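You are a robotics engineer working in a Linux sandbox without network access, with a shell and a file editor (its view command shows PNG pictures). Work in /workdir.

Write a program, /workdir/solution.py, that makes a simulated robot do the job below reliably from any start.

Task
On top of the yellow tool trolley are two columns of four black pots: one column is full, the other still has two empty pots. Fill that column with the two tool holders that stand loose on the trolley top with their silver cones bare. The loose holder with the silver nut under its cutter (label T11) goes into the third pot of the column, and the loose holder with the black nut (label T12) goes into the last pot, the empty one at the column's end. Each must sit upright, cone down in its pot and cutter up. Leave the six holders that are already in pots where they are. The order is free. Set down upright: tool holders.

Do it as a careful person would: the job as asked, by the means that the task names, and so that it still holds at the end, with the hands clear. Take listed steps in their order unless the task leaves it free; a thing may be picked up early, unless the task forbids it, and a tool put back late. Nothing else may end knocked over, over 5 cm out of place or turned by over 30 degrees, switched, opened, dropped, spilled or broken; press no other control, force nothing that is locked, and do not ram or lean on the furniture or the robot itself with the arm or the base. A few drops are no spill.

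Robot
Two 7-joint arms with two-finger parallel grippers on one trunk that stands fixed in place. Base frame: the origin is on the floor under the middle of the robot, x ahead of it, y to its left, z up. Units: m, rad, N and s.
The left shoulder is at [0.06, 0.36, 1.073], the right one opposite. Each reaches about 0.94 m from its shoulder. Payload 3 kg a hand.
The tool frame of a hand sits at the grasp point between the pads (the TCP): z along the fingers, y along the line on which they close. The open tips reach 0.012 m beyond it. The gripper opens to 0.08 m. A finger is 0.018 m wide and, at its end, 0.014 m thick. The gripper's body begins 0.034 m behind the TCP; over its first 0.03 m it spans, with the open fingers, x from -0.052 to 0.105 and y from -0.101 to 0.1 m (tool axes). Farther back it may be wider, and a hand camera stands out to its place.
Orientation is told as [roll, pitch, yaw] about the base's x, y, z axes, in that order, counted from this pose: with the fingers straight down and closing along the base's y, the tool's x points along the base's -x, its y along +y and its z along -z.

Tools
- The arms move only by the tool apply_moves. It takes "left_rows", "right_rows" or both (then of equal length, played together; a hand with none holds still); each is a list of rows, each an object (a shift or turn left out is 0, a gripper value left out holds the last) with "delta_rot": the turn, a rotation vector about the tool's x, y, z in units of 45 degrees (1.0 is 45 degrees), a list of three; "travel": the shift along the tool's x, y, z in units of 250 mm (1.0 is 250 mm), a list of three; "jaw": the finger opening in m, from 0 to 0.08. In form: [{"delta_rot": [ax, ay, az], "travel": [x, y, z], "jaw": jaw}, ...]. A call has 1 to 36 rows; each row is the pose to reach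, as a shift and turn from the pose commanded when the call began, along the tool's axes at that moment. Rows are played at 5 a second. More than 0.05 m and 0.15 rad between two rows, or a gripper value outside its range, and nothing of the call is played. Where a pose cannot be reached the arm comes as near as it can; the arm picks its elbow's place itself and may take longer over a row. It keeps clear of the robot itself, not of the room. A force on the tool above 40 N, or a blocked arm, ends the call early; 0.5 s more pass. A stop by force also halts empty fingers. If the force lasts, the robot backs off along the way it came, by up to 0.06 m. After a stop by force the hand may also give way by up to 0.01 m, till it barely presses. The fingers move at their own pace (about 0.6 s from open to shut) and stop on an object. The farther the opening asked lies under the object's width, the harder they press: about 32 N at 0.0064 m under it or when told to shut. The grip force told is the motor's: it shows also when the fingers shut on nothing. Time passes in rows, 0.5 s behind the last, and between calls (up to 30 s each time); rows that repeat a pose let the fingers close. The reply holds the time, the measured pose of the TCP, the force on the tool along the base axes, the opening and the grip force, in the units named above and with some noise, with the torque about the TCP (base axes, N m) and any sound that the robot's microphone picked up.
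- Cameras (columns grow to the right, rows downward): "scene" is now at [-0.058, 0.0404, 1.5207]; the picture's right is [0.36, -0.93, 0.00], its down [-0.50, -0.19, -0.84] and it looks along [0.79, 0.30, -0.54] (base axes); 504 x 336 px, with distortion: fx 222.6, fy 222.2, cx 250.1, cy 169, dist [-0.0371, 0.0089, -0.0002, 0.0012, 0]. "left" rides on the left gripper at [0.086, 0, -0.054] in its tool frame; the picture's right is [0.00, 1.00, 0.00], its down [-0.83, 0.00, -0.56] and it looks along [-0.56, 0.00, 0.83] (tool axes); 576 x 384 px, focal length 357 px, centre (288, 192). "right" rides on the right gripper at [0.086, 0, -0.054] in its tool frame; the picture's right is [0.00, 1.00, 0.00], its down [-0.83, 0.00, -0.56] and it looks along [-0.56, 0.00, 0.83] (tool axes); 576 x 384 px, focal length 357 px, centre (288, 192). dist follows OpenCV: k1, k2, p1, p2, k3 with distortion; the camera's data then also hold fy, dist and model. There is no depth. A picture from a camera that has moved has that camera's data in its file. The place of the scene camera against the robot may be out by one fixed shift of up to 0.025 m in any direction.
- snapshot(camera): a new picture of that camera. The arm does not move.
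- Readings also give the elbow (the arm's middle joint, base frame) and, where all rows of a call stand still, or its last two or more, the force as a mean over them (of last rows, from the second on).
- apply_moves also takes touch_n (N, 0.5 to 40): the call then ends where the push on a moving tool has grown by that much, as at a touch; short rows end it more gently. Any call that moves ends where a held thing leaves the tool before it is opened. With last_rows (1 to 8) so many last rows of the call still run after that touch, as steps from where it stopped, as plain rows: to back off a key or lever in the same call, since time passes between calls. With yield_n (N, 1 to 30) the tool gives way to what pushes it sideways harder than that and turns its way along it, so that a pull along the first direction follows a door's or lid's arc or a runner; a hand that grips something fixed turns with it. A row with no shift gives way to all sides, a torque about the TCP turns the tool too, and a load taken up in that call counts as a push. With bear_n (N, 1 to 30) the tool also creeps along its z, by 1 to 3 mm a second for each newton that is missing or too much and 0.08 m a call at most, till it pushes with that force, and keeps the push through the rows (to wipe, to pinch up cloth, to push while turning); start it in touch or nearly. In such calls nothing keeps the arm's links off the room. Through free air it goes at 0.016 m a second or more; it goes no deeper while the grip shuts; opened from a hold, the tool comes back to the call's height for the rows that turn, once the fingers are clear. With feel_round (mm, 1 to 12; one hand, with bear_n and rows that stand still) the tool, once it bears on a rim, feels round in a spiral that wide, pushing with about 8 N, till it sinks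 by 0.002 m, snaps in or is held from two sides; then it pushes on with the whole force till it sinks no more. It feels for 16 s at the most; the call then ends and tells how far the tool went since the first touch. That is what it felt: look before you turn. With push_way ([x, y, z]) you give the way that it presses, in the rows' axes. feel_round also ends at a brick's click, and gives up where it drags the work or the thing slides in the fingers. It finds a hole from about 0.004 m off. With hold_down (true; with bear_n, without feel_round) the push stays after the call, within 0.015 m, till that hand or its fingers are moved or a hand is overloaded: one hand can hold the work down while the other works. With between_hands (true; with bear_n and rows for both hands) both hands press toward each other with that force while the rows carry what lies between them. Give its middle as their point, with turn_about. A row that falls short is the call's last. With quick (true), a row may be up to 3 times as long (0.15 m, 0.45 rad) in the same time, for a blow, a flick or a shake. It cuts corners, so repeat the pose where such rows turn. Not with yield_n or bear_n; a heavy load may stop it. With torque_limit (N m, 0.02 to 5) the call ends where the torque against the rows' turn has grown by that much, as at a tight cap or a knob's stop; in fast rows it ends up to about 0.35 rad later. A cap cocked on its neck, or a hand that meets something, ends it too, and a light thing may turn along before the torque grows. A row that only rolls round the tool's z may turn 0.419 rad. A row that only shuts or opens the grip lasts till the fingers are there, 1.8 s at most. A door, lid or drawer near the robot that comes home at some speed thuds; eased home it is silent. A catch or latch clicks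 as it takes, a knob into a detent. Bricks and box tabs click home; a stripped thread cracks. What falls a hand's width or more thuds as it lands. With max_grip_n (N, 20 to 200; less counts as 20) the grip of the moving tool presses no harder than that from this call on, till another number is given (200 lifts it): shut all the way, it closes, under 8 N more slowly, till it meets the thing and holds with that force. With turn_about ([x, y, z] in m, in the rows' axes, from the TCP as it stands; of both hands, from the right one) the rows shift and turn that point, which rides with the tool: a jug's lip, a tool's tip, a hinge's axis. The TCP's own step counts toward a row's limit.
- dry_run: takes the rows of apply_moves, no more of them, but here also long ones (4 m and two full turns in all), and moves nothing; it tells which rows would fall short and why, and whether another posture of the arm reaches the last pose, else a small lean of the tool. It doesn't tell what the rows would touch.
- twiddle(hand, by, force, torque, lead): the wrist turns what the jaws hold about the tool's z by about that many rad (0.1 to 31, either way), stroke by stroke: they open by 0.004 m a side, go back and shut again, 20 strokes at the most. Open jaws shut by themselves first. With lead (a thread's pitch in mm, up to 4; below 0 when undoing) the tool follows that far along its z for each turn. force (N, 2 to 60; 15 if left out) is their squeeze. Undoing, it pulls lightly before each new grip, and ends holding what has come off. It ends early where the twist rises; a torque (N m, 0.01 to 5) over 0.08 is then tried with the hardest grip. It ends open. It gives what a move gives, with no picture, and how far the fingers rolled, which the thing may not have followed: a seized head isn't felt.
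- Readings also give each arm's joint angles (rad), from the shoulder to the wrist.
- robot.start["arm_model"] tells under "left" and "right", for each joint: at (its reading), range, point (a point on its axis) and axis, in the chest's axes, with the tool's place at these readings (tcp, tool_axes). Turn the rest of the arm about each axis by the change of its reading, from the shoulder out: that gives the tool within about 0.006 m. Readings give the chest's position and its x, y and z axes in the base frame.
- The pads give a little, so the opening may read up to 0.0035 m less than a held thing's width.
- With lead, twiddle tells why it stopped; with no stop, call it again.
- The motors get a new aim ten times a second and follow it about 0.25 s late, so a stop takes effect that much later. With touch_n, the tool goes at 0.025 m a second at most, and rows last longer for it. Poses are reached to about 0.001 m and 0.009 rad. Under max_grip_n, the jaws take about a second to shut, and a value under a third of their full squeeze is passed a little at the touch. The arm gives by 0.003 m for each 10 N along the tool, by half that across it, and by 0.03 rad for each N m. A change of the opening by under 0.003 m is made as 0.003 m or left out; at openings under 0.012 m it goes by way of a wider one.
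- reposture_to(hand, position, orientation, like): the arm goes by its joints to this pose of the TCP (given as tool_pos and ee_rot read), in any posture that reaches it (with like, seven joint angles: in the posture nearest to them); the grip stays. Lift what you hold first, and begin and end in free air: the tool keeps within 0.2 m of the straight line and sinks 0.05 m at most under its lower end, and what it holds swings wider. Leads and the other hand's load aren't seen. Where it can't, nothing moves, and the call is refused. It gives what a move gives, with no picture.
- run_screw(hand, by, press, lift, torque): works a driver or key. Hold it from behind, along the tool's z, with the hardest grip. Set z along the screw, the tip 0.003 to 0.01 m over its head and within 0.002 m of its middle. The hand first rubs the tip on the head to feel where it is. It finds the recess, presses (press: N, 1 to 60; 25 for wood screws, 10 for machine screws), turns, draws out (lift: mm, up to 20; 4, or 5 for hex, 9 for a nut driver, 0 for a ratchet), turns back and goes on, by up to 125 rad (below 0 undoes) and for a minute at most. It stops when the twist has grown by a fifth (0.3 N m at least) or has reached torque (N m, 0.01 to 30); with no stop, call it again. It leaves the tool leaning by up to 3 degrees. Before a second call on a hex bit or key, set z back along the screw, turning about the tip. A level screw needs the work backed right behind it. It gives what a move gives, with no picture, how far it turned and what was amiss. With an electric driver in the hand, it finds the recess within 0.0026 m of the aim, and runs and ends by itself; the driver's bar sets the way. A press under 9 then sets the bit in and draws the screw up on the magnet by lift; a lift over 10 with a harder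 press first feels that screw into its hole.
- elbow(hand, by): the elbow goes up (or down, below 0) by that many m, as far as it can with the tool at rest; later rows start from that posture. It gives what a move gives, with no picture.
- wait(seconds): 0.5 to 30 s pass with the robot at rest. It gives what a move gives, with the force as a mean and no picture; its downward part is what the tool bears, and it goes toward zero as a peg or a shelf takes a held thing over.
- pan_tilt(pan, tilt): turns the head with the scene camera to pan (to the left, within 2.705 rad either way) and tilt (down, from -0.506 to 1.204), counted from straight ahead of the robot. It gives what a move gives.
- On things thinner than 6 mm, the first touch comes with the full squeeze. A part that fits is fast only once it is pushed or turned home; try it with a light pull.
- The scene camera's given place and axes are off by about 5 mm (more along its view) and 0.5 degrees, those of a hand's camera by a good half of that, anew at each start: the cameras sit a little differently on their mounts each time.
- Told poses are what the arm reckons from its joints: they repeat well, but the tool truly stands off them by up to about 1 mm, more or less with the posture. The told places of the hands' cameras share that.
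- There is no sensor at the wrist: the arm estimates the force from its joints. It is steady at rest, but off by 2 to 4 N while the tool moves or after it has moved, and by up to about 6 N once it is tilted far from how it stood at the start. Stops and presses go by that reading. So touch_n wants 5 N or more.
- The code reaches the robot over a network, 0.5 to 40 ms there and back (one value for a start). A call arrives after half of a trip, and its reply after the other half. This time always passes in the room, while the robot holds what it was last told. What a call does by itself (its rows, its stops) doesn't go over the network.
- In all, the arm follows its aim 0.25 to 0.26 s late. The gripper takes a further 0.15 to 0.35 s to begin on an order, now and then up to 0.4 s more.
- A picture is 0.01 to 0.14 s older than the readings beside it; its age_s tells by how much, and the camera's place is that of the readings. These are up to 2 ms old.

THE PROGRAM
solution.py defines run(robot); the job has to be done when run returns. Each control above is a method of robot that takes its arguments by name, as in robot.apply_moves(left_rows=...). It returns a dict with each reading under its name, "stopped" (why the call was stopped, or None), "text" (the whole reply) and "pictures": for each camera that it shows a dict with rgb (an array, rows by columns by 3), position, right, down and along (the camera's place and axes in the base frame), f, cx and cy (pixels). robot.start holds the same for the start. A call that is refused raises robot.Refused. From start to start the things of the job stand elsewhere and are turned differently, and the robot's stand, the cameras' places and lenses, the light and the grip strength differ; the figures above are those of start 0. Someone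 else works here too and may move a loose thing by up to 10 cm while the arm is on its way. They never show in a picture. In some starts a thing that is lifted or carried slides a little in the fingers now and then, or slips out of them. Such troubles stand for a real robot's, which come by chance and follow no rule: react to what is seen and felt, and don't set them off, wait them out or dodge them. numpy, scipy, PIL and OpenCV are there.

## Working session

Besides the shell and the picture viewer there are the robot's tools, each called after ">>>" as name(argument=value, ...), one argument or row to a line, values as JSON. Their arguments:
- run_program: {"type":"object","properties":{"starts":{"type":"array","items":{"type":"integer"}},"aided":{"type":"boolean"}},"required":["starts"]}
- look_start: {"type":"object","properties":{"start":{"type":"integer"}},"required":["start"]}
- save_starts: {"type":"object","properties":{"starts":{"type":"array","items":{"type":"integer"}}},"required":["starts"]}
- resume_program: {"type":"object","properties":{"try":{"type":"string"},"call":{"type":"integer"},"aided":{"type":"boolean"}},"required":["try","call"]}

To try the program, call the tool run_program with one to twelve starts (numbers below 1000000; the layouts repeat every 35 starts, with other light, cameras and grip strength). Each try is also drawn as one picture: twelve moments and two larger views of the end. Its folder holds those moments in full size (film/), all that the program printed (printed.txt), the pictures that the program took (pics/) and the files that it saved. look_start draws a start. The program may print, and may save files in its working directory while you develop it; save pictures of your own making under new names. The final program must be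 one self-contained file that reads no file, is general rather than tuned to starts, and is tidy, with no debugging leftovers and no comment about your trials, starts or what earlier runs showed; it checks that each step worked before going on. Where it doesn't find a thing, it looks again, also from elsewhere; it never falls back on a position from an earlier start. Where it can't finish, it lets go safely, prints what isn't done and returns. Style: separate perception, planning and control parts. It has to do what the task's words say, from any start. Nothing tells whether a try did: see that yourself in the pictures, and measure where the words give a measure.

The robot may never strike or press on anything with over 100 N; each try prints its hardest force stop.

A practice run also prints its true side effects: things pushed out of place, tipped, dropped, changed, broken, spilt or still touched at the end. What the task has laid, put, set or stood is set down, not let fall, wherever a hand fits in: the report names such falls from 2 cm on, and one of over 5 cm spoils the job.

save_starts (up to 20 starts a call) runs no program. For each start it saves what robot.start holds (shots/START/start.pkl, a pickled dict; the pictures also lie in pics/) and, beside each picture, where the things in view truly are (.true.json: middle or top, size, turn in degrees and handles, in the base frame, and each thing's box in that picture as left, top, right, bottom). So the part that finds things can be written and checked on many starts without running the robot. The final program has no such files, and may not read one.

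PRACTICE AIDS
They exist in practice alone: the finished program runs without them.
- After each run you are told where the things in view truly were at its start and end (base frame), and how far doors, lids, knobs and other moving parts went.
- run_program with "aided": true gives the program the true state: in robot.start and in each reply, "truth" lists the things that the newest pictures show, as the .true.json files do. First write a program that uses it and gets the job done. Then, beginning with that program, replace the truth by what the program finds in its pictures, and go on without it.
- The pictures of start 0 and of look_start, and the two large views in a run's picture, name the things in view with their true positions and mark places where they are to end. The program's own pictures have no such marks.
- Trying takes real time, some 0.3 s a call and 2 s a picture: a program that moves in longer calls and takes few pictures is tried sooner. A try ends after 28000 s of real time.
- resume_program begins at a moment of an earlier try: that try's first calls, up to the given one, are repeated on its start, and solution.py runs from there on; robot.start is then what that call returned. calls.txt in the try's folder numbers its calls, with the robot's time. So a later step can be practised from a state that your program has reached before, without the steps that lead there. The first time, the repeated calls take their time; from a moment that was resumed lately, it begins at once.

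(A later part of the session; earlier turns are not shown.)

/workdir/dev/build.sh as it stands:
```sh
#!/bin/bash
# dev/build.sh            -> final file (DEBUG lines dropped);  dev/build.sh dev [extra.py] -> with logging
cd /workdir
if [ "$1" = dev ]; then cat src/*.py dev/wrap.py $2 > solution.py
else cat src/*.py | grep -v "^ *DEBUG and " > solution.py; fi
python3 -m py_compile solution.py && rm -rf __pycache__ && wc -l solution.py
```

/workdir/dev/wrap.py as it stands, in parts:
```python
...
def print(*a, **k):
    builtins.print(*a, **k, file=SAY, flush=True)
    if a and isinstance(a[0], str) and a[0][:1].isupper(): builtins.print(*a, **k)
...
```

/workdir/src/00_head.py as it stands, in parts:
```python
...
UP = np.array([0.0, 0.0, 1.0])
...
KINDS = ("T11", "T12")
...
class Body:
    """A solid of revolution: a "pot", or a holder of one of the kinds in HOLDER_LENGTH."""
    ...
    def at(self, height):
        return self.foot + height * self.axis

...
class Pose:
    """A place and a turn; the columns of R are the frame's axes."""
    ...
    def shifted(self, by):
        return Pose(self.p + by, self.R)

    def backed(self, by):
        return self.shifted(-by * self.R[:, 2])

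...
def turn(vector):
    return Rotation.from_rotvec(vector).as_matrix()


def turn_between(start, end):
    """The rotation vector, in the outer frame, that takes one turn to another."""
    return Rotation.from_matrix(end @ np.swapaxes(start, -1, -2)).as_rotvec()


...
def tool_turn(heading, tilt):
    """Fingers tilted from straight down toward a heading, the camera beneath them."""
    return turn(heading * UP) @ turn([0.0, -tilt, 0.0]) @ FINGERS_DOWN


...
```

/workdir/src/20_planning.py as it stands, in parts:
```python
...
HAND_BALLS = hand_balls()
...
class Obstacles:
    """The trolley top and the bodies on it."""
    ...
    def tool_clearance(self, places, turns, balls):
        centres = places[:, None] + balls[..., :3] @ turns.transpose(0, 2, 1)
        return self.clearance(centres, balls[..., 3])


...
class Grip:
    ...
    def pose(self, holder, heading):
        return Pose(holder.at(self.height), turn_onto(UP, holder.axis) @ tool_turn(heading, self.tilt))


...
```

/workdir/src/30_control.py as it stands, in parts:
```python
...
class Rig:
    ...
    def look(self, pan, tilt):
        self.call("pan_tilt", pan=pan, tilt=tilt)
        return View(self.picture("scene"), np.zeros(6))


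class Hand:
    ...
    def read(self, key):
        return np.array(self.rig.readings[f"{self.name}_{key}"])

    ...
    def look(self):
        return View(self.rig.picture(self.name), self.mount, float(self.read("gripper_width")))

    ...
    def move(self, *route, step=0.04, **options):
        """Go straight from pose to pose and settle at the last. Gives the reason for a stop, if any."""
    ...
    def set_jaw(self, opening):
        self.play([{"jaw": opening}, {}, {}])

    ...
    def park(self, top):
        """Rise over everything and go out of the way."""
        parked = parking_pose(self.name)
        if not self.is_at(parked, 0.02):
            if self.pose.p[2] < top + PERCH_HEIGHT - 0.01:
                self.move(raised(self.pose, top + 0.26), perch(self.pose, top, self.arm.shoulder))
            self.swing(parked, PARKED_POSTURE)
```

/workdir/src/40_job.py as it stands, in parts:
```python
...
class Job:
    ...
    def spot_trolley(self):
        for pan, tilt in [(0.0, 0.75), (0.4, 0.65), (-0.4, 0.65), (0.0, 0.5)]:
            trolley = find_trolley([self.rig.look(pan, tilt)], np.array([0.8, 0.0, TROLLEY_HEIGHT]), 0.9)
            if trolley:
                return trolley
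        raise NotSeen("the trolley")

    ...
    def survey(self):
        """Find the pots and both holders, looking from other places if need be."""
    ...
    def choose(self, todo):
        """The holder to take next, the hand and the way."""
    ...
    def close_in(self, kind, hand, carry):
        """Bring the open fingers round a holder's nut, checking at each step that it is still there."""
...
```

```bash
cd /workdir; cat > dev/exp1.py <<'EOF'

def rows_of(hand, poses):
    here = hand.pose
    return [{"travel": ((pose.p - here.p) @ here.R / 0.25).tolist(), "delta_rot": (turn_between(here.R, pose.R) @ here.R / (np.pi / 4)).tolist()} for pose in poses]
def plain_run(robot):
    job = Job(robot)
    L, R = job.rig.hands
    for hand in job.rig.hands: hand.park(job.top)
    for poses in ([Pose(np.array([0.5,0.3,1.1]), tool_turn(0,0))], [Pose(np.array([0.5,0.3,1.1]), tool_turn(0,0)), Pose(np.array([1.3,0.3,1.1]), tool_turn(0,0)), Pose(np.array([0.5,0.3,1.1]), tool_turn(0,0))],
                  [Pose(np.array([0.45,-0.1,1.15]), tool_turn(0,0)), Pose(np.array([0.15,-0.28,1.12]), tool_turn(0.13,0.43))],
                  [Pose(np.array([0.45,0.0,1.15]), tool_turn(0,0)), Pose(np.array([0.1,0.0,1.12]), tool_turn(0.0,0.0))],
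                  [Pose(np.array([0.45,0.0,1.15]), tool_turn(0,0)), Pose(np.array([0.38,-0.45,1.22]), tool_turn(0.0,0.0))]):
        r = robot.dry_run(left_rows=rows_of(L, poses))
        print('DRY', {k: v for k, v in r.items() if k != 'pictures'})
    job.trolley = job.spot_trolley(); job.survey()
    kind, hand, carry = job.choose(['T12'])
    other = L if hand is R else R
    job.close_in(kind, hand, carry)
    hand.set_jaw(0.0)
    start = hand.pose
    hand.move(start.shifted(0.12 * UP), step=0.02)
    hand.look()
    p0 = hand.pose
    for deg in (-15, -30, -45, -60, -75, -90):
        hand.move(Pose(p0.p, p0.R @ turn([0, np.radians(deg) * SIGN, 0])), step=0.02)
        robot.wait(seconds=1.5)
        print('turned', deg); hand.look()
        if not hand.holds_nut: break
SIGN = 1
EOF
python3 - <<'EOF'
import numpy as np
exec(open('/workdir/src/00_head.py').read())
R=tool_turn(0,np.radians(50)); print((R@turn([0,np.radians(-30),0]))[:,2])
EOF
dev/build.sh dev dev/exp1.py
```

```text
[ 0.98480775  0.         -0.17364818]
1431 solution.py
```

```bash
cd /workdir; sed -i 's/^SIGN = 1/SIGN = -1/' dev/exp1.py; dev/build.sh dev dev/exp1.py
```

```text
1431 solution.py
```

>>> run_program(
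  starts=[1,8],
  aided=true,
)

```text
start 1: the program ran to its end; ended at 50 s after 35 calls; force stops 0; side effects: none; picture: runs/009_start1/film.png
truly, at the start (base frame, m): tool holder middle [0.764, -0.365, 0.858], turned -122.0 degrees; tool trolley pot top [0.743, -0.27, 0.784], turned 180.0 degrees; tool holder middle [0.533, -0.385, 0.863], turned 80.0 degrees; tool trolley pot top [0.633, -0.27, 0.784], turned 180.0 degrees; tool holder middle [0.633, -0.13, 0.877], turned 180.0 degrees; tool holder middle [0.743, -0.13, 0.872], turned 180.0 degrees; tool holder middle [0.853, -0.13, 0.868], turned 180.0 degrees
truly, at the end (base frame, m): tool holder middle [0.764, -0.365, 0.858], turned -122.0 degrees; tool trolley pot top [0.743, -0.27, 0.784], turned -180.0 degrees; tool holder middle [0.533, -0.385, 0.863], turned 78.0 degrees; tool trolley pot top [0.633, -0.27, 0.784], turned -180.0 degrees; tool holder middle [0.633, -0.13, 0.877], turned 180.0 degrees; tool holder middle [0.743, -0.13, 0.872], turned 180.0 degrees; tool holder middle [0.853, -0.27, 0.863], turned 180.0 degrees; tool holder middle [0.853, -0.13, 0.868], turned 180.0 degrees
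, {'name': 'tool holder', 'centre': [0.533, -0.385, 0.863], 'size': [0.062, 0.062, 0.167], 'yaw': 80.0, 'tilt': 0, 'foot_top_z': [0.779, 0.946]}, {'name': 'tool trolley pot', 'top': [0.633, -0.27, 0.784], 'size': [0.048, 0.048], 'yaw': 180.0}]}
DRY {'stopped': None, 'text': 'left hand would fall short: row 2 (row 2: the arm would meet the other arm; short by 0.092 m and 0.105 rad; no clear posture reaches the last pose from here)', 'left hand would fall short': 'row 2 (row 2: the arm would meet the other arm; short by 0.092 m and 0.105 rad; no clear posture reaches the last pose from here)', 'truth': [{'name': 'tool holder', 'centre': [0.764, -0.365, 0.858], 'size': [0.062, 0.062, 0.158], 'yaw': -122.0, 'tilt': 0, 'foot_top_z': [0.779, 0.937]}, {'name': 'tool trolley pot', 'top': [0.743, -0.27, 0.784], 'size': [0.048, 0.048], 'yaw': 180.0}, {'name': 'tool holder', 'centre': [0.533, -0.385, 0.863], 'size': [0.062, 0.062, 0.167], 'yaw': 80.0, 'tilt': 0, 'foot_top_z': [0.779, 0.946]}, {'name': 'tool trolley pot', 'top': [0.633, -0.27, 0.784], 'size': [0.048, 0.048], 'yaw': 180.0}]}
DRY {'stopped': None, 'text': 'every row is in reach', 'every row is in reach': '', 'truth': [{'name': 'tool holder', 'centre': [0.764, -0.365, 0.858], 'size': [0.062, 0.062, 0.158], 'yaw': -122.0, 'tilt': 0, 'foot_top_z': [0.779, 0.937]}, {'name': 'tool trolley pot', 'top': [0.743, -0.27, 0.784], 'size': [0.048, 0.048], 'yaw': 180.0}, {'name': 'tool holder', 'centre': [0.533, -0.385, 0.863], 'size': [0.062, 0.062, 0.167], 'yaw': 80.0, 'tilt': 0, 'foot_top_z': [0.779, 0.946]}, {'name': 'tool trolley pot', 'top': [0.633, -0.27, 0.784], 'size': [0.048, 0.048], 'yaw': 180.0}]}
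DRY {'stopped': None, 'text': 'left hand would fall short: row 2 (row 2: the arm is stretched; short by 0.173 m and 0.0 rad; no clear posture reaches the last pose from here)', 'left hand would fall short': 'row 2 (row 2: the arm is stretched; short by 0.173 m and 0.0 rad; no clear posture reaches the last pose from here)', 'truth': [{'name': 'tool holder', 'centre': [0.764, -0.365, 0.858], 'size': [0.062, 0.062, 0.158], 'yaw': -122.0, 'tilt': 0, 'foot_top_z': [0.779, 0.937]}, {'name': 'tool trolley pot', 'top': [0.743, -0.27, 0.784], 'size': [0.048, 0.048], 'yaw': 180.0}, {'name': 'tool holder', 'centre': [0.533, -0.385, 0.863], 'size': [0.062, 0.062, 0.167], 'yaw': 80.0, 'tilt': 0, 'foot_top_z': [0.779, 0.946]}, {'name': 'tool trolley pot', 'top': [0.633, -0.27, 0.784], 'size': [0.048, 0.048], 'yaw': 180.0}]}

start 8: the program ran to its end; ended at 70 s after 49 calls; force stops 0; side effects: holder tipped; holder is still touched; picture: runs/009_start8/film.png
truly, at the start (base frame, m): tool holder middle [0.89, -0.164, 0.858], turned -49.0 degrees; tool trolley pot top [0.869, 0.03, 0.784], turned 180.0 degrees; tool holder middle [0.705, -0.056, 0.863], turned -114.0 degrees; tool trolley pot top [0.759, 0.03, 0.784], turned 180.0 degrees; tool holder middle [0.759, 0.17, 0.877], turned 180.0 degrees; tool holder middle [0.869, 0.17, 0.872], turned 180.0 degrees
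truly, at the end (base frame, m): tool holder middle [0.89, -0.164, 0.858], turned -49.0 degrees; tool trolley pot top [0.869, 0.03, 0.784], turned 180.0 degrees; tool holder middle [0.683, -0.06, 0.982], turned -99.0 degrees; tool trolley pot top [0.759, 0.03, 0.784], turned 180.0 degrees; tool holder middle [0.759, 0.17, 0.877], turned 180.0 degrees; tool holder middle [0.869, 0.17, 0.872], turned 180.0 degrees; tool holder middle [0.979, 0.03, 0.863], turned 180.0 degrees
80.0}, {'name': 'tool holder', 'centre': [0.705, -0.056, 0.863], 'size': [0.062, 0.062, 0.167], 'yaw': -114.0, 'tilt': 0, 'foot_top_z': [0.779, 0.946]}, {'name': 'tool trolley pot', 'top': [0.759, 0.03, 0.784], 'size': [0.048, 0.048], 'yaw': 180.0}]}
DRY {'stopped': None, 'text': 'left hand would fall short: row 2 (row 2: the arm would meet the other arm; short by 0.092 m and 0.105 rad; no clear posture reaches the last pose from here)', 'left hand would fall short': 'row 2 (row 2: the arm would meet the other arm; short by 0.092 m and 0.105 rad; no clear posture reaches the last pose from here)', 'truth': [{'name': 'tool holder', 'centre': [0.89, -0.164, 0.858], 'size': [0.062, 0.062, 0.158], 'yaw': -49.0, 'tilt': 0, 'foot_top_z': [0.779, 0.937]}, {'name': 'tool trolley pot', 'top': [0.869, 0.03, 0.784], 'size': [0.048, 0.048], 'yaw': 180.0}, {'name': 'tool holder', 'centre': [0.705, -0.056, 0.863], 'size': [0.062, 0.062, 0.167], 'yaw': -114.0, 'tilt': 0, 'foot_top_z': [0.779, 0.946]}, {'name': 'tool trolley pot', 'top': [0.759, 0.03, 0.784], 'size': [0.048, 0.048], 'yaw': 180.0}]}
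DRY {'stopped': None, 'text': 'every row is in reach', 'every row is in reach': '', 'truth': [{'name': 'tool holder', 'centre': [0.89, -0.164, 0.858], 'size': [0.062, 0.062, 0.158], 'yaw': -49.0, 'tilt': 0, 'foot_top_z': [0.779, 0.937]}, {'name': 'tool trolley pot', 'top': [0.869, 0.03, 0.784], 'size': [0.048, 0.048], 'yaw': 180.0}, {'name': 'tool holder', 'centre': [0.705, -0.056, 0.863], 'size': [0.062, 0.062, 0.167], 'yaw': -114.0, 'tilt': 0, 'foot_top_z': [0.779, 0.946]}, {'name': 'tool trolley pot', 'top': [0.759, 0.03, 0.784], 'size': [0.048, 0.048], 'yaw': 180.0}]}
DRY {'stopped': None, 'text': 'left hand would fall short: row 2 (row 2: the arm is stretched; short by 0.173 m and 0.0 rad; no clear posture reaches the last pose from here)', 'left hand would fall short': 'row 2 (row 2: the arm is stretched; short by 0.173 m and 0.0 rad; no clear posture reaches the last pose from here)', 'truth': [{'name': 'tool holder', 'centre': [0.89, -0.164, 0.858], 'size': [0.062, 0.062, 0.158], 'yaw': -49.0, 'tilt': 0, 'foot_top_z': [0.779, 0.937]}, {'name': 'tool trolley pot', 'top': [0.869, 0.03, 0.784], 'size': [0.048, 0.048], 'yaw': 180.0}, {'name': 'tool holder', 'centre': [0.705, -0.056, 0.863], 'size': [0.062, 0.062, 0.167], 'yaw': -114.0, 'tilt': 0, 'foot_top_z': [0.779, 0.946]}, {'name': 'tool trolley pot', 'top': [0.759, 0.03, 0.784], 'size': [0.048, 0.048], 'yaw': 180.0}]}
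```

```bash
cd /workdir; grep DRY runs/009_start1/say.txt | cut -c1-260; for s in 1 8; do sed -n '/^room/,$p' runs/009_start$s/say.txt | cut -c1-260; echo; done
```

```text
DRY {'stopped': None, 'text': 'every row is in reach', 'every row is in reach': '', 'truth': [{'name': 'tool holder', 'centre': [0.764, -0.365, 0.858], 'size': [0.062, 0.062, 0.158], 'yaw': -122.0, 'tilt': 0, 'foot_top_z': [0.779, 0.937]}, {'name': 'tool troll
DRY {'stopped': None, 'text': 'left hand would fall short: row 2, 3 (row 2: the arm is stretched; short by 0.474 m and 0.0 rad; another posture of the arm reaches the last pose)', 'left hand would fall short': 'row 2, 3 (row 2: the arm is stretched; short by 0
DRY {'stopped': None, 'text': 'left hand would fall short: row 2 (row 2: the arm would meet the other arm; short by 0.092 m and 0.105 rad; no clear posture reaches the last pose from here)', 'left hand would fall short': 'row 2 (row 2: the arm would meet the o
DRY {'stopped': None, 'text': 'every row is in reach', 'every row is in reach': '', 'truth': [{'name': 'tool holder', 'centre': [0.764, -0.365, 0.858], 'size': [0.062, 0.062, 0.158], 'yaw': -122.0, 'tilt': 0, 'foot_top_z': [0.779, 0.937]}, {'name': 'tool troll
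DRY {'stopped': None, 'text': 'left hand would fall short: row 2 (row 2: the arm is stretched; short by 0.173 m and 0.0 rad; no clear posture reaches the last pose from here)', 'left hand would fall short': 'row 2 (row 2: the arm is stretched; short by 0.173 m
room 0.06882463663893314 [ 2.159  0.353 -1.07   1.799 -0.035  0.89   0.915] [ 1.502   1.3789 -0.9333  0.9059  0.2188  0.5529  1.0366]
#23 37.7 apply_moves left  [0.3935, -0.3485, 0.9934] [0.0, -0.438, -0.26] F [-1.1, 0.5, -1.3] M [0.03, -0.24, -0.18] w 0.08 0.1 q [1.719, 0.838, -0.756, 1.353, 0.237, 0.85, 0.836]  
#24 snap left close_in [([0.764, -0.365, 0.858], 0.158, 0), ([0.533, -0.385, 0.863], 0.167, 0)]
confirm True [('T12', 1.0, 89.0), ('T11', 1.0, 62.0)]
#25 39.8 apply_moves left  [0.4808, -0.3728, 0.9431] [-0.002, -0.878, -0.26] F [-2.6, 0.4, -1.6] M [-0.05, -0.41, -0.12] w 0.08 0.1 q [1.717, 1.183, -0.958, 1.26, 0.157, 0.476, 1.049]  
#26 snap left close_in [([0.764, -0.365, 0.858], 0.158, 0), ([0.533, -0.385, 0.863], 0.167, 0), ([0.853, -0.27, 0.863], 0.158, 0)]
confirm True [('T12', 0.98, 66.0), ('T11', 0.93, 30.0)]
#27 41.7 apply_moves left  [0.5335, -0.3859, 0.8966] [0.0, -0.867, -0.267] F [-0.3, 0.6, -2.3] M [0.11, -0.34, -0.1] w 0.08 0.0 q [1.487, 1.36, -0.892, 0.909, 0.166, 0.546, 1.049]  
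#28 snap left close_in [([0.764, -0.365, 0.858], 0.158, 0), ([0.533, -0.385, 0.863], 0.167, 0), ([0.853, -0.27, 0.863], 0.158, 0), ([0.853, -0.13, 0.868], 0.167, 0)]
confirm True [('T12', 0.96, 54.0), ('T11', 1.0, 13.0)]
#29 42.8 apply_moves left  [0.5332, -0.3861, 0.8969] [0.003, -0.876, -0.262] F [-1.6, 1.2, -2.0] M [0.1, -0.38, -0.05] w 0.08 0.1 q [1.491, 1.367, -0.902, 0.904, 0.161, 0.553, 1.065]  
#30 44.3 apply_moves left  [0.5335, -0.386, 0.8978] [0.003, -0.876, -0.262] F [-1.4, 3.0, 0.2] M [0.18, -0.33, -0.09] w 0.0472 34.0 q [1.491, 1.363, -0.902, 0.906, 0.161, 0.553, 1.065]  
#31 45.8 apply_moves left  [0.5334, -0.3865, 0.9753] [0.003, -0.876, -0.262] F [-2.4, -1.6, -1.9] M [0.06, -0.47, 0.02] w 0.0274 0.1 q [1.513, 1.232, -0.901, 0.949, 0.143, 0.613, 0.995] stopped in row 5 (left hand): the held thing left the tool; the commanded 
#32 snap left plain_run [([0.764, -0.365, 0.858], 0.158, 0), ([0.533, -0.385, 0.863], 0.167, 0), ([0.853, -0.27, 0.863], 0.158, 0), ([0.853, -0.13, 0.868], 0.167, 0)]
#33 47.7 apply_moves left  [0.5331, -0.3855, 0.9756] [0.002, -0.618, -0.258] F [-1.3, 0.3, -1.0] M [0.06, -0.09, -0.17] w 0.0 25.0 q [1.243, 1.344, -0.709, 0.415, 0.23, 1.037, 0.864]  
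#34 49.7 wait right  [0.3798, -0.5002, 1.22] [0.003, -0.002, 0.0] F [1.2, 0.7, 0.8] M [-0.23, 0.1, -0.05] w 0.08 0.1 q [-0.417, -0.658, 0.002, 2.304, 0.003, 1.496, -0.417]  
turned -15
#35 snap left plain_run [([0.764, -0.365, 0.858], 0.158, 0), ([0.533, -0.385, 0.863], 0.167, 0), ([0.853, -0.27, 0.863], 0.158, 0), ([0.853, -0.13, 0.868], 0.167, 0)]

room 0.05114858164396452 [ 2.482  0.613 -1.822  2.15   0.307  0.901  0.792] [ 1.5171  1.2287 -1.0886  1.6503  0.4542  0.3295  0.9398]
#23 41.0 apply_moves left  [0.563, -0.0926, 0.9939] [0.007, -0.436, 0.262] F [-0.8, 0.8, 2.1] M [-0.35, 0.18, 0.38] w 0.0799 0.1 q [1.787, 0.752, -1.15, 1.834, 0.415, 0.764, 0.826]  
#24 snap left close_in [([0.89, -0.164, 0.858], 0.158, 0), ([0.705, -0.056, 0.863], 0.167, 0)]
confirm True [('T12', 0.96, 57.0), ('T11', 1.0, 36.0)]
#25 43.1 apply_moves left  [0.6524, -0.0704, 0.9426] [-0.005, -0.867, 0.266] F [-0.5, -0.5, 2.5] M [-0.35, 0.31, 0.44] w 0.0799 0.0 q [1.691, 1.117, -1.162, 1.803, 0.394, 0.367, 0.972]  
#26 snap left close_in [([0.89, -0.164, 0.858], 0.158, 0), ([0.705, -0.056, 0.863], 0.167, 0), ([0.979, 0.03, 0.863], 0.158, 0), ([0.979, 0.17, 0.868], 0.167, 0)]
confirm True [('T12', 1.0, 52.0), ('T11', 0.93, 30.0)]
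#27 45.0 apply_moves left  [0.7045, -0.0555, 0.8969] [-0.007, -0.876, 0.267] F [-1.3, -0.1, 4.1] M [-0.3, 0.16, 0.39] w 0.0799 0.0 q [1.508, 1.213, -1.075, 1.655, 0.405, 0.316, 0.976]  
#28 snap left close_in [([0.89, -0.164, 0.858], 0.158, 0), ([0.705, -0.056, 0.863], 0.167, 0), ([0.979, 0.03, 0.863], 0.158, 0), ([0.979, 0.17, 0.868], 0.167, 0), ([1.089, 0.17, 0.863], 0.158, 0)]
confirm True [('T12', 0.98, 51.0), ('T11', 1.0, 18.0)]
#29 47.3 apply_moves left  [0.7045, -0.056, 0.8973] [0.005, -0.878, 0.258] F [-1.3, 0.0, 3.5] M [-0.32, 0.22, 0.29] w 0.0477 41.0 q [1.51, 1.216, -1.079, 1.651, 0.4, 0.323, 0.977]  
#30 49.4 apply_moves left  [0.7041, -0.0551, 1.0171] [0.005, -0.878, 0.26] F [-0.3, 0.2, -6.7] M [-0.31, 0.42, 0.33] w 0.0477 40.8 q [1.581, 1.052, -1.208, 1.669, 0.367, 0.457, 0.874]  
#31 snap left plain_run [([0.89, -0.164, 0.858], 0.158, 0), ([0.705, -0.055, 0.982], 0.167, 0), ([0.979, 0.03, 0.863], 0.158, 0), ([0.979, 0.17, 0.868], 0.167, 0)]
#32 51.2 apply_moves left  [0.7046, -0.055, 1.0166] [0.004, -0.616, 0.26] F [-0.2, 1.3, -8.2] M [-0.32, 0.04, 0.19] w 0.0477 40.7 q [1.443, 0.906, -1.07, 1.548, 0.4, 0.686, 0.745]  
#33 53.2 wait right  [0.3805, -0.5001, 1.2203] [0.004, 0.0, 0.002] F [0.0, -1.2, -1.0] M [0.25, -0.02, 0.1] w 0.0799 0.1 q [-0.415, -0.656, 0.0, 2.302, 0.003, 1.497, -0.415]  
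turned -15
#34 snap left plain_run [([0.89, -0.164, 0.858], 0.158, 0), ([0.696, -0.058, 0.983], 0.167, 15), ([0.979, 0.03, 0.863], 0.158, 0), ([0.979, 0.17, 0.868], 0.167, 0)]
#35 55.0 apply_moves left  [0.7036, -0.0554, 1.0175] [0.0, -0.356, 0.266] F [-0.5, 0.5, -9.9] M [0.01, 0.08, 0.22] w 0.0477 40.9 q [1.271, 0.852, -0.937, 1.372, 0.463, 0.965, 0.66]  
#36 57.0 wait right  [0.3804, -0.5002, 1.2203] [0.004, 0.0, 0.002] F [0.0, -0.6, -0.9] M [0.14, -0.03, 0.05] w 0.0799 0.1 q [-0.415, -0.656, 0.0, 2.302, 0.003, 1.497, -0.415]  
turned -30
#37 snap left plain_run [([0.89, -0.164, 0.858], 0.158, 0), ([0.688, -0.06, 0.987], 0.167, 30), ([0.979, 0.03, 0.863], 0.158, 0), ([0.979, 0.17, 0.868], 0.167, 0)]
#38 58.8 apply_moves left  [0.7048, -0.0549, 1.0172] [0.002, -0.087, 0.255] F [0.0, -0.8, -10.1] M [0.16, -0.09, 0.01] w 0.0462 35.7 q [1.042, 0.895, -0.794, 1.089, 0.55, 1.304, 0.611]  
#39 60.8 wait right  [0.3804, -0.5002, 1.2203] [0.004, 0.0, 0.002] F [0.0, -1.0, -0.8] M [0.16, 0.08, 0.05] w 0.0799 0.2 q [-0.415, -0.656, 0.0, 2.302, 0.003, 1.497, -0.415]  
turned -45
#40 snap left plain_run [([0.89, -0.164, 0.858], 0.158, 0), ([0.691, -0.059, 0.983], 0.167, 27), ([0.979, 0.03, 0.863], 0.158, 0), ([0.979, 0.17, 0.868], 0.167, 0)]
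#41 62.8 apply_moves left  [0.7036, -0.0555, 1.0164] [0.0, 0.164, 0.269] F [1.7, -0.8, -11.5] M [0.16, 0.04, -0.12] w 0.0462 34.6 q [0.695, 1.14, -0.6, 0.456, 0.648, 1.74, 0.724]  
#42 64.8 wait right  [0.3804, -0.5001, 1.2203] [0.004, 0.0, 0.002] F [0.7, -0.4, -1.2] M [0.13, 0.11, 0.1] w 0.0799 0.1 q [-0.415, -0.656, 0.0, 2.302, 0.003, 1.497, -0.415]  
turned -60
#43 snap left plain_run [([0.89, -0.164, 0.858], 0.158, 0), ([0.684, -0.061, 0.983], 0.167, 37), ([0.979, 0.03, 0.863], 0.158, 0), ([0.979, 0.17, 0.868], 0.167, 0)]
#44 65.5 apply_moves left  [0.7034, -0.055, 1.0172] [0.002, 0.162, 0.269] F [0.7, -0.8, -10.7] M [0.21, -0.09, -0.07] w 0.0462 35.7 q [0.691, 1.138, -0.59, 0.452, 0.637, 1.74, 0.726]  
#45 67.6 wait right  [0.3804, -0.5001, 1.2203] [0.004, 0.0, 0.002] F [0.8, -0.4, -1.2] M [0.13, 0.11, 0.1] w 0.0799 0.1 q [-0.415, -0.656, 0.0, 2.302, 0.003, 1.497, -0.415]  
turned -75
#46 snap left plain_run [([0.89, -0.164, 0.858], 0.158, 0), ([0.684, -0.061, 0.983], 0.167, 37), ([0.979, 0.03, 0.863], 0.158, 0), ([0.979, 0.17, 0.868], 0.167, 0)]
#47 68.3 apply_moves left  [0.7026, -0.0553, 1.0169] [0.002, 0.169, 0.269] F [2.8, 0.0, -10.1] M [0.18, 0.1, -0.03] w 0.0462 34.8 q [0.691, 1.124, -0.559, 0.475, 0.609, 1.733, 0.726]  
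#48 70.4 wait right  [0.3804, -0.5001, 1.2203] [0.004, 0.0, 0.002] F [0.7, -0.6, -1.2] M [0.08, 0.07, 0.08] w 0.0799 0.0 q [-0.415, -0.656, 0.0, 2.302, 0.003, 1.497, -0.415]  
turned -90
#49 snap left plain_run [([0.89, -0.164, 0.858], 0.158, 0), ([0.683, -0.06, 0.982], 0.167, 38), ([0.979, 0.03, 0.863], 0.158, 0), ([0.979, 0.17, 0.868], 0.167, 0)]
```

```bash
cd /workdir
python3 - <<'EOF'
import pickle,glob,numpy as np
for d in sorted(glob.glob('runs/00[678]_*')):
    try: log=pickle.load(open(d+'/log.pkl','rb'))
    except Exception as e: print(d,e); continue
    out={0.158:[],0.167:[]}
    for e in log:
        for t in e.get('truth') or []:
            if 'centre' in t and t['foot_top_z'][0]<0.782:
                p=np.array(t['centre'][:2]); L=out.get(t['size'][2])
                if L is not None and (not L or np.linalg.norm(L[-1][1]-p)>0.004): L.append((e['tag'],p,t['tilt']))
    print(d[5:],[[(a,tuple(b),c) for a,b,c in L] for L in out.values() if len(L)>1])
EOF
```

```text
006_start0 []
006_start1 [[('scene', (np.float64(0.533), np.float64(-0.385)), 0), ('above T12', (np.float64(0.497), np.float64(-0.399)), 85), ('lost T12', (np.float64(0.493), np.float64(-0.406)), 99)]]
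006_start13 []
006_start16 []
006_start2 []
006_start4 []
006_start6 []
006_start8 []
007_start3 [[('spot_trolley #5', (np.float64(0.821), np.float64(0.282)), 0), ('bring #26', (np.float64(0.817), np.float64(0.279)), 2)]]
007_start4 [[('spot_trolley #6', (np.float64(0.95), np.float64(0.173)), 0), ('bring #26', (np.float64(0.961), np.float64(0.242)), 88), ('take_views #32', (np.float64(1.037), np.float64(0.288)), 90)]]
008_start0 []
008_start1 []
008_start10 []
008_start11 []
008_start12 []
008_start13 []
008_start2 []
008_start5 []
008_start6 []
008_start7 []
008_start8 []
008_start9 []
```

```bash
cd /workdir; cat > dev/gripfit.py <<'EOF'
exec(open('src/00_head.py').read()+open('src/20_planning.py').read())
balls=HAND_BALLS[HAND_BALLS[:,2]<-0.035]
for kind in KINDS:
    h=Body(kind,np.array([0,0,1.0])); ob=Obstacles(0,[h])
    for height in (0.073,):
      for back in (0.0,0.005):
        for flip in (0,1):
            out=[]
            for t in range(50,135,5):
                P=Pose(h.at(height),tool_turn(0,np.radians(t))@turn(np.pi*flip*UP)).backed(back)
                out.append('%d:%.0f'%(t,1000*ob.tool_clearance(P.p[None],P.R[None],balls)[0]))
            print(kind,height,back,'flip' if flip else 'norm',' '.join(out))
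EOF
python3 dev/gripfit.py
```

```text
T11 0.073 0.0 norm 50:-8 55:-6 60:-7 65:-6 70:-2 75:2 80:3 85:2 90:2 95:2 100:3 105:3 110:3 115:2 120:1 125:-2 130:-5
T11 0.073 0.0 flip 50:-8 55:-5 60:-2 65:2 70:3 75:3 80:3 85:2 90:2 95:2 100:3 105:3 110:-0 115:-5 120:-11 125:-16 130:-22
T11 0.073 0.005 norm 50:-4 55:-3 60:-3 65:-1 70:3 75:7 80:8 85:7 90:7 95:7 100:8 105:8 110:8 115:7 120:5 125:2 130:-2
T11 0.073 0.005 flip 50:-4 55:-1 60:3 65:6 70:8 75:8 80:8 85:7 90:7 95:7 100:8 105:8 110:4 115:-1 120:-7 125:-12 130:-18
T12 0.073 0.0 norm 50:-8 55:-6 60:-7 65:-6 70:-2 75:2 80:3 85:2 90:2 95:2 100:3 105:3 110:3 115:2 120:1 125:-2 130:-5
T12 0.073 0.0 flip 50:-8 55:-5 60:-2 65:2 70:3 75:3 80:3 85:2 90:2 95:2 100:3 105:3 110:-0 115:-5 120:-11 125:-16 130:-22
T12 0.073 0.005 norm 50:-4 55:-3 60:-3 65:-1 70:3 75:7 80:8 85:7 90:7 95:7 100:8 105:8 110:8 115:7 120:5 125:2 130:-2
T12 0.073 0.005 flip 50:-4 55:-1 60:3 65:6 70:8 75:8 80:8 85:7 90:7 95:7 100:8 105:8 110:4 115:-1 120:-7 125:-12 130:-18
```

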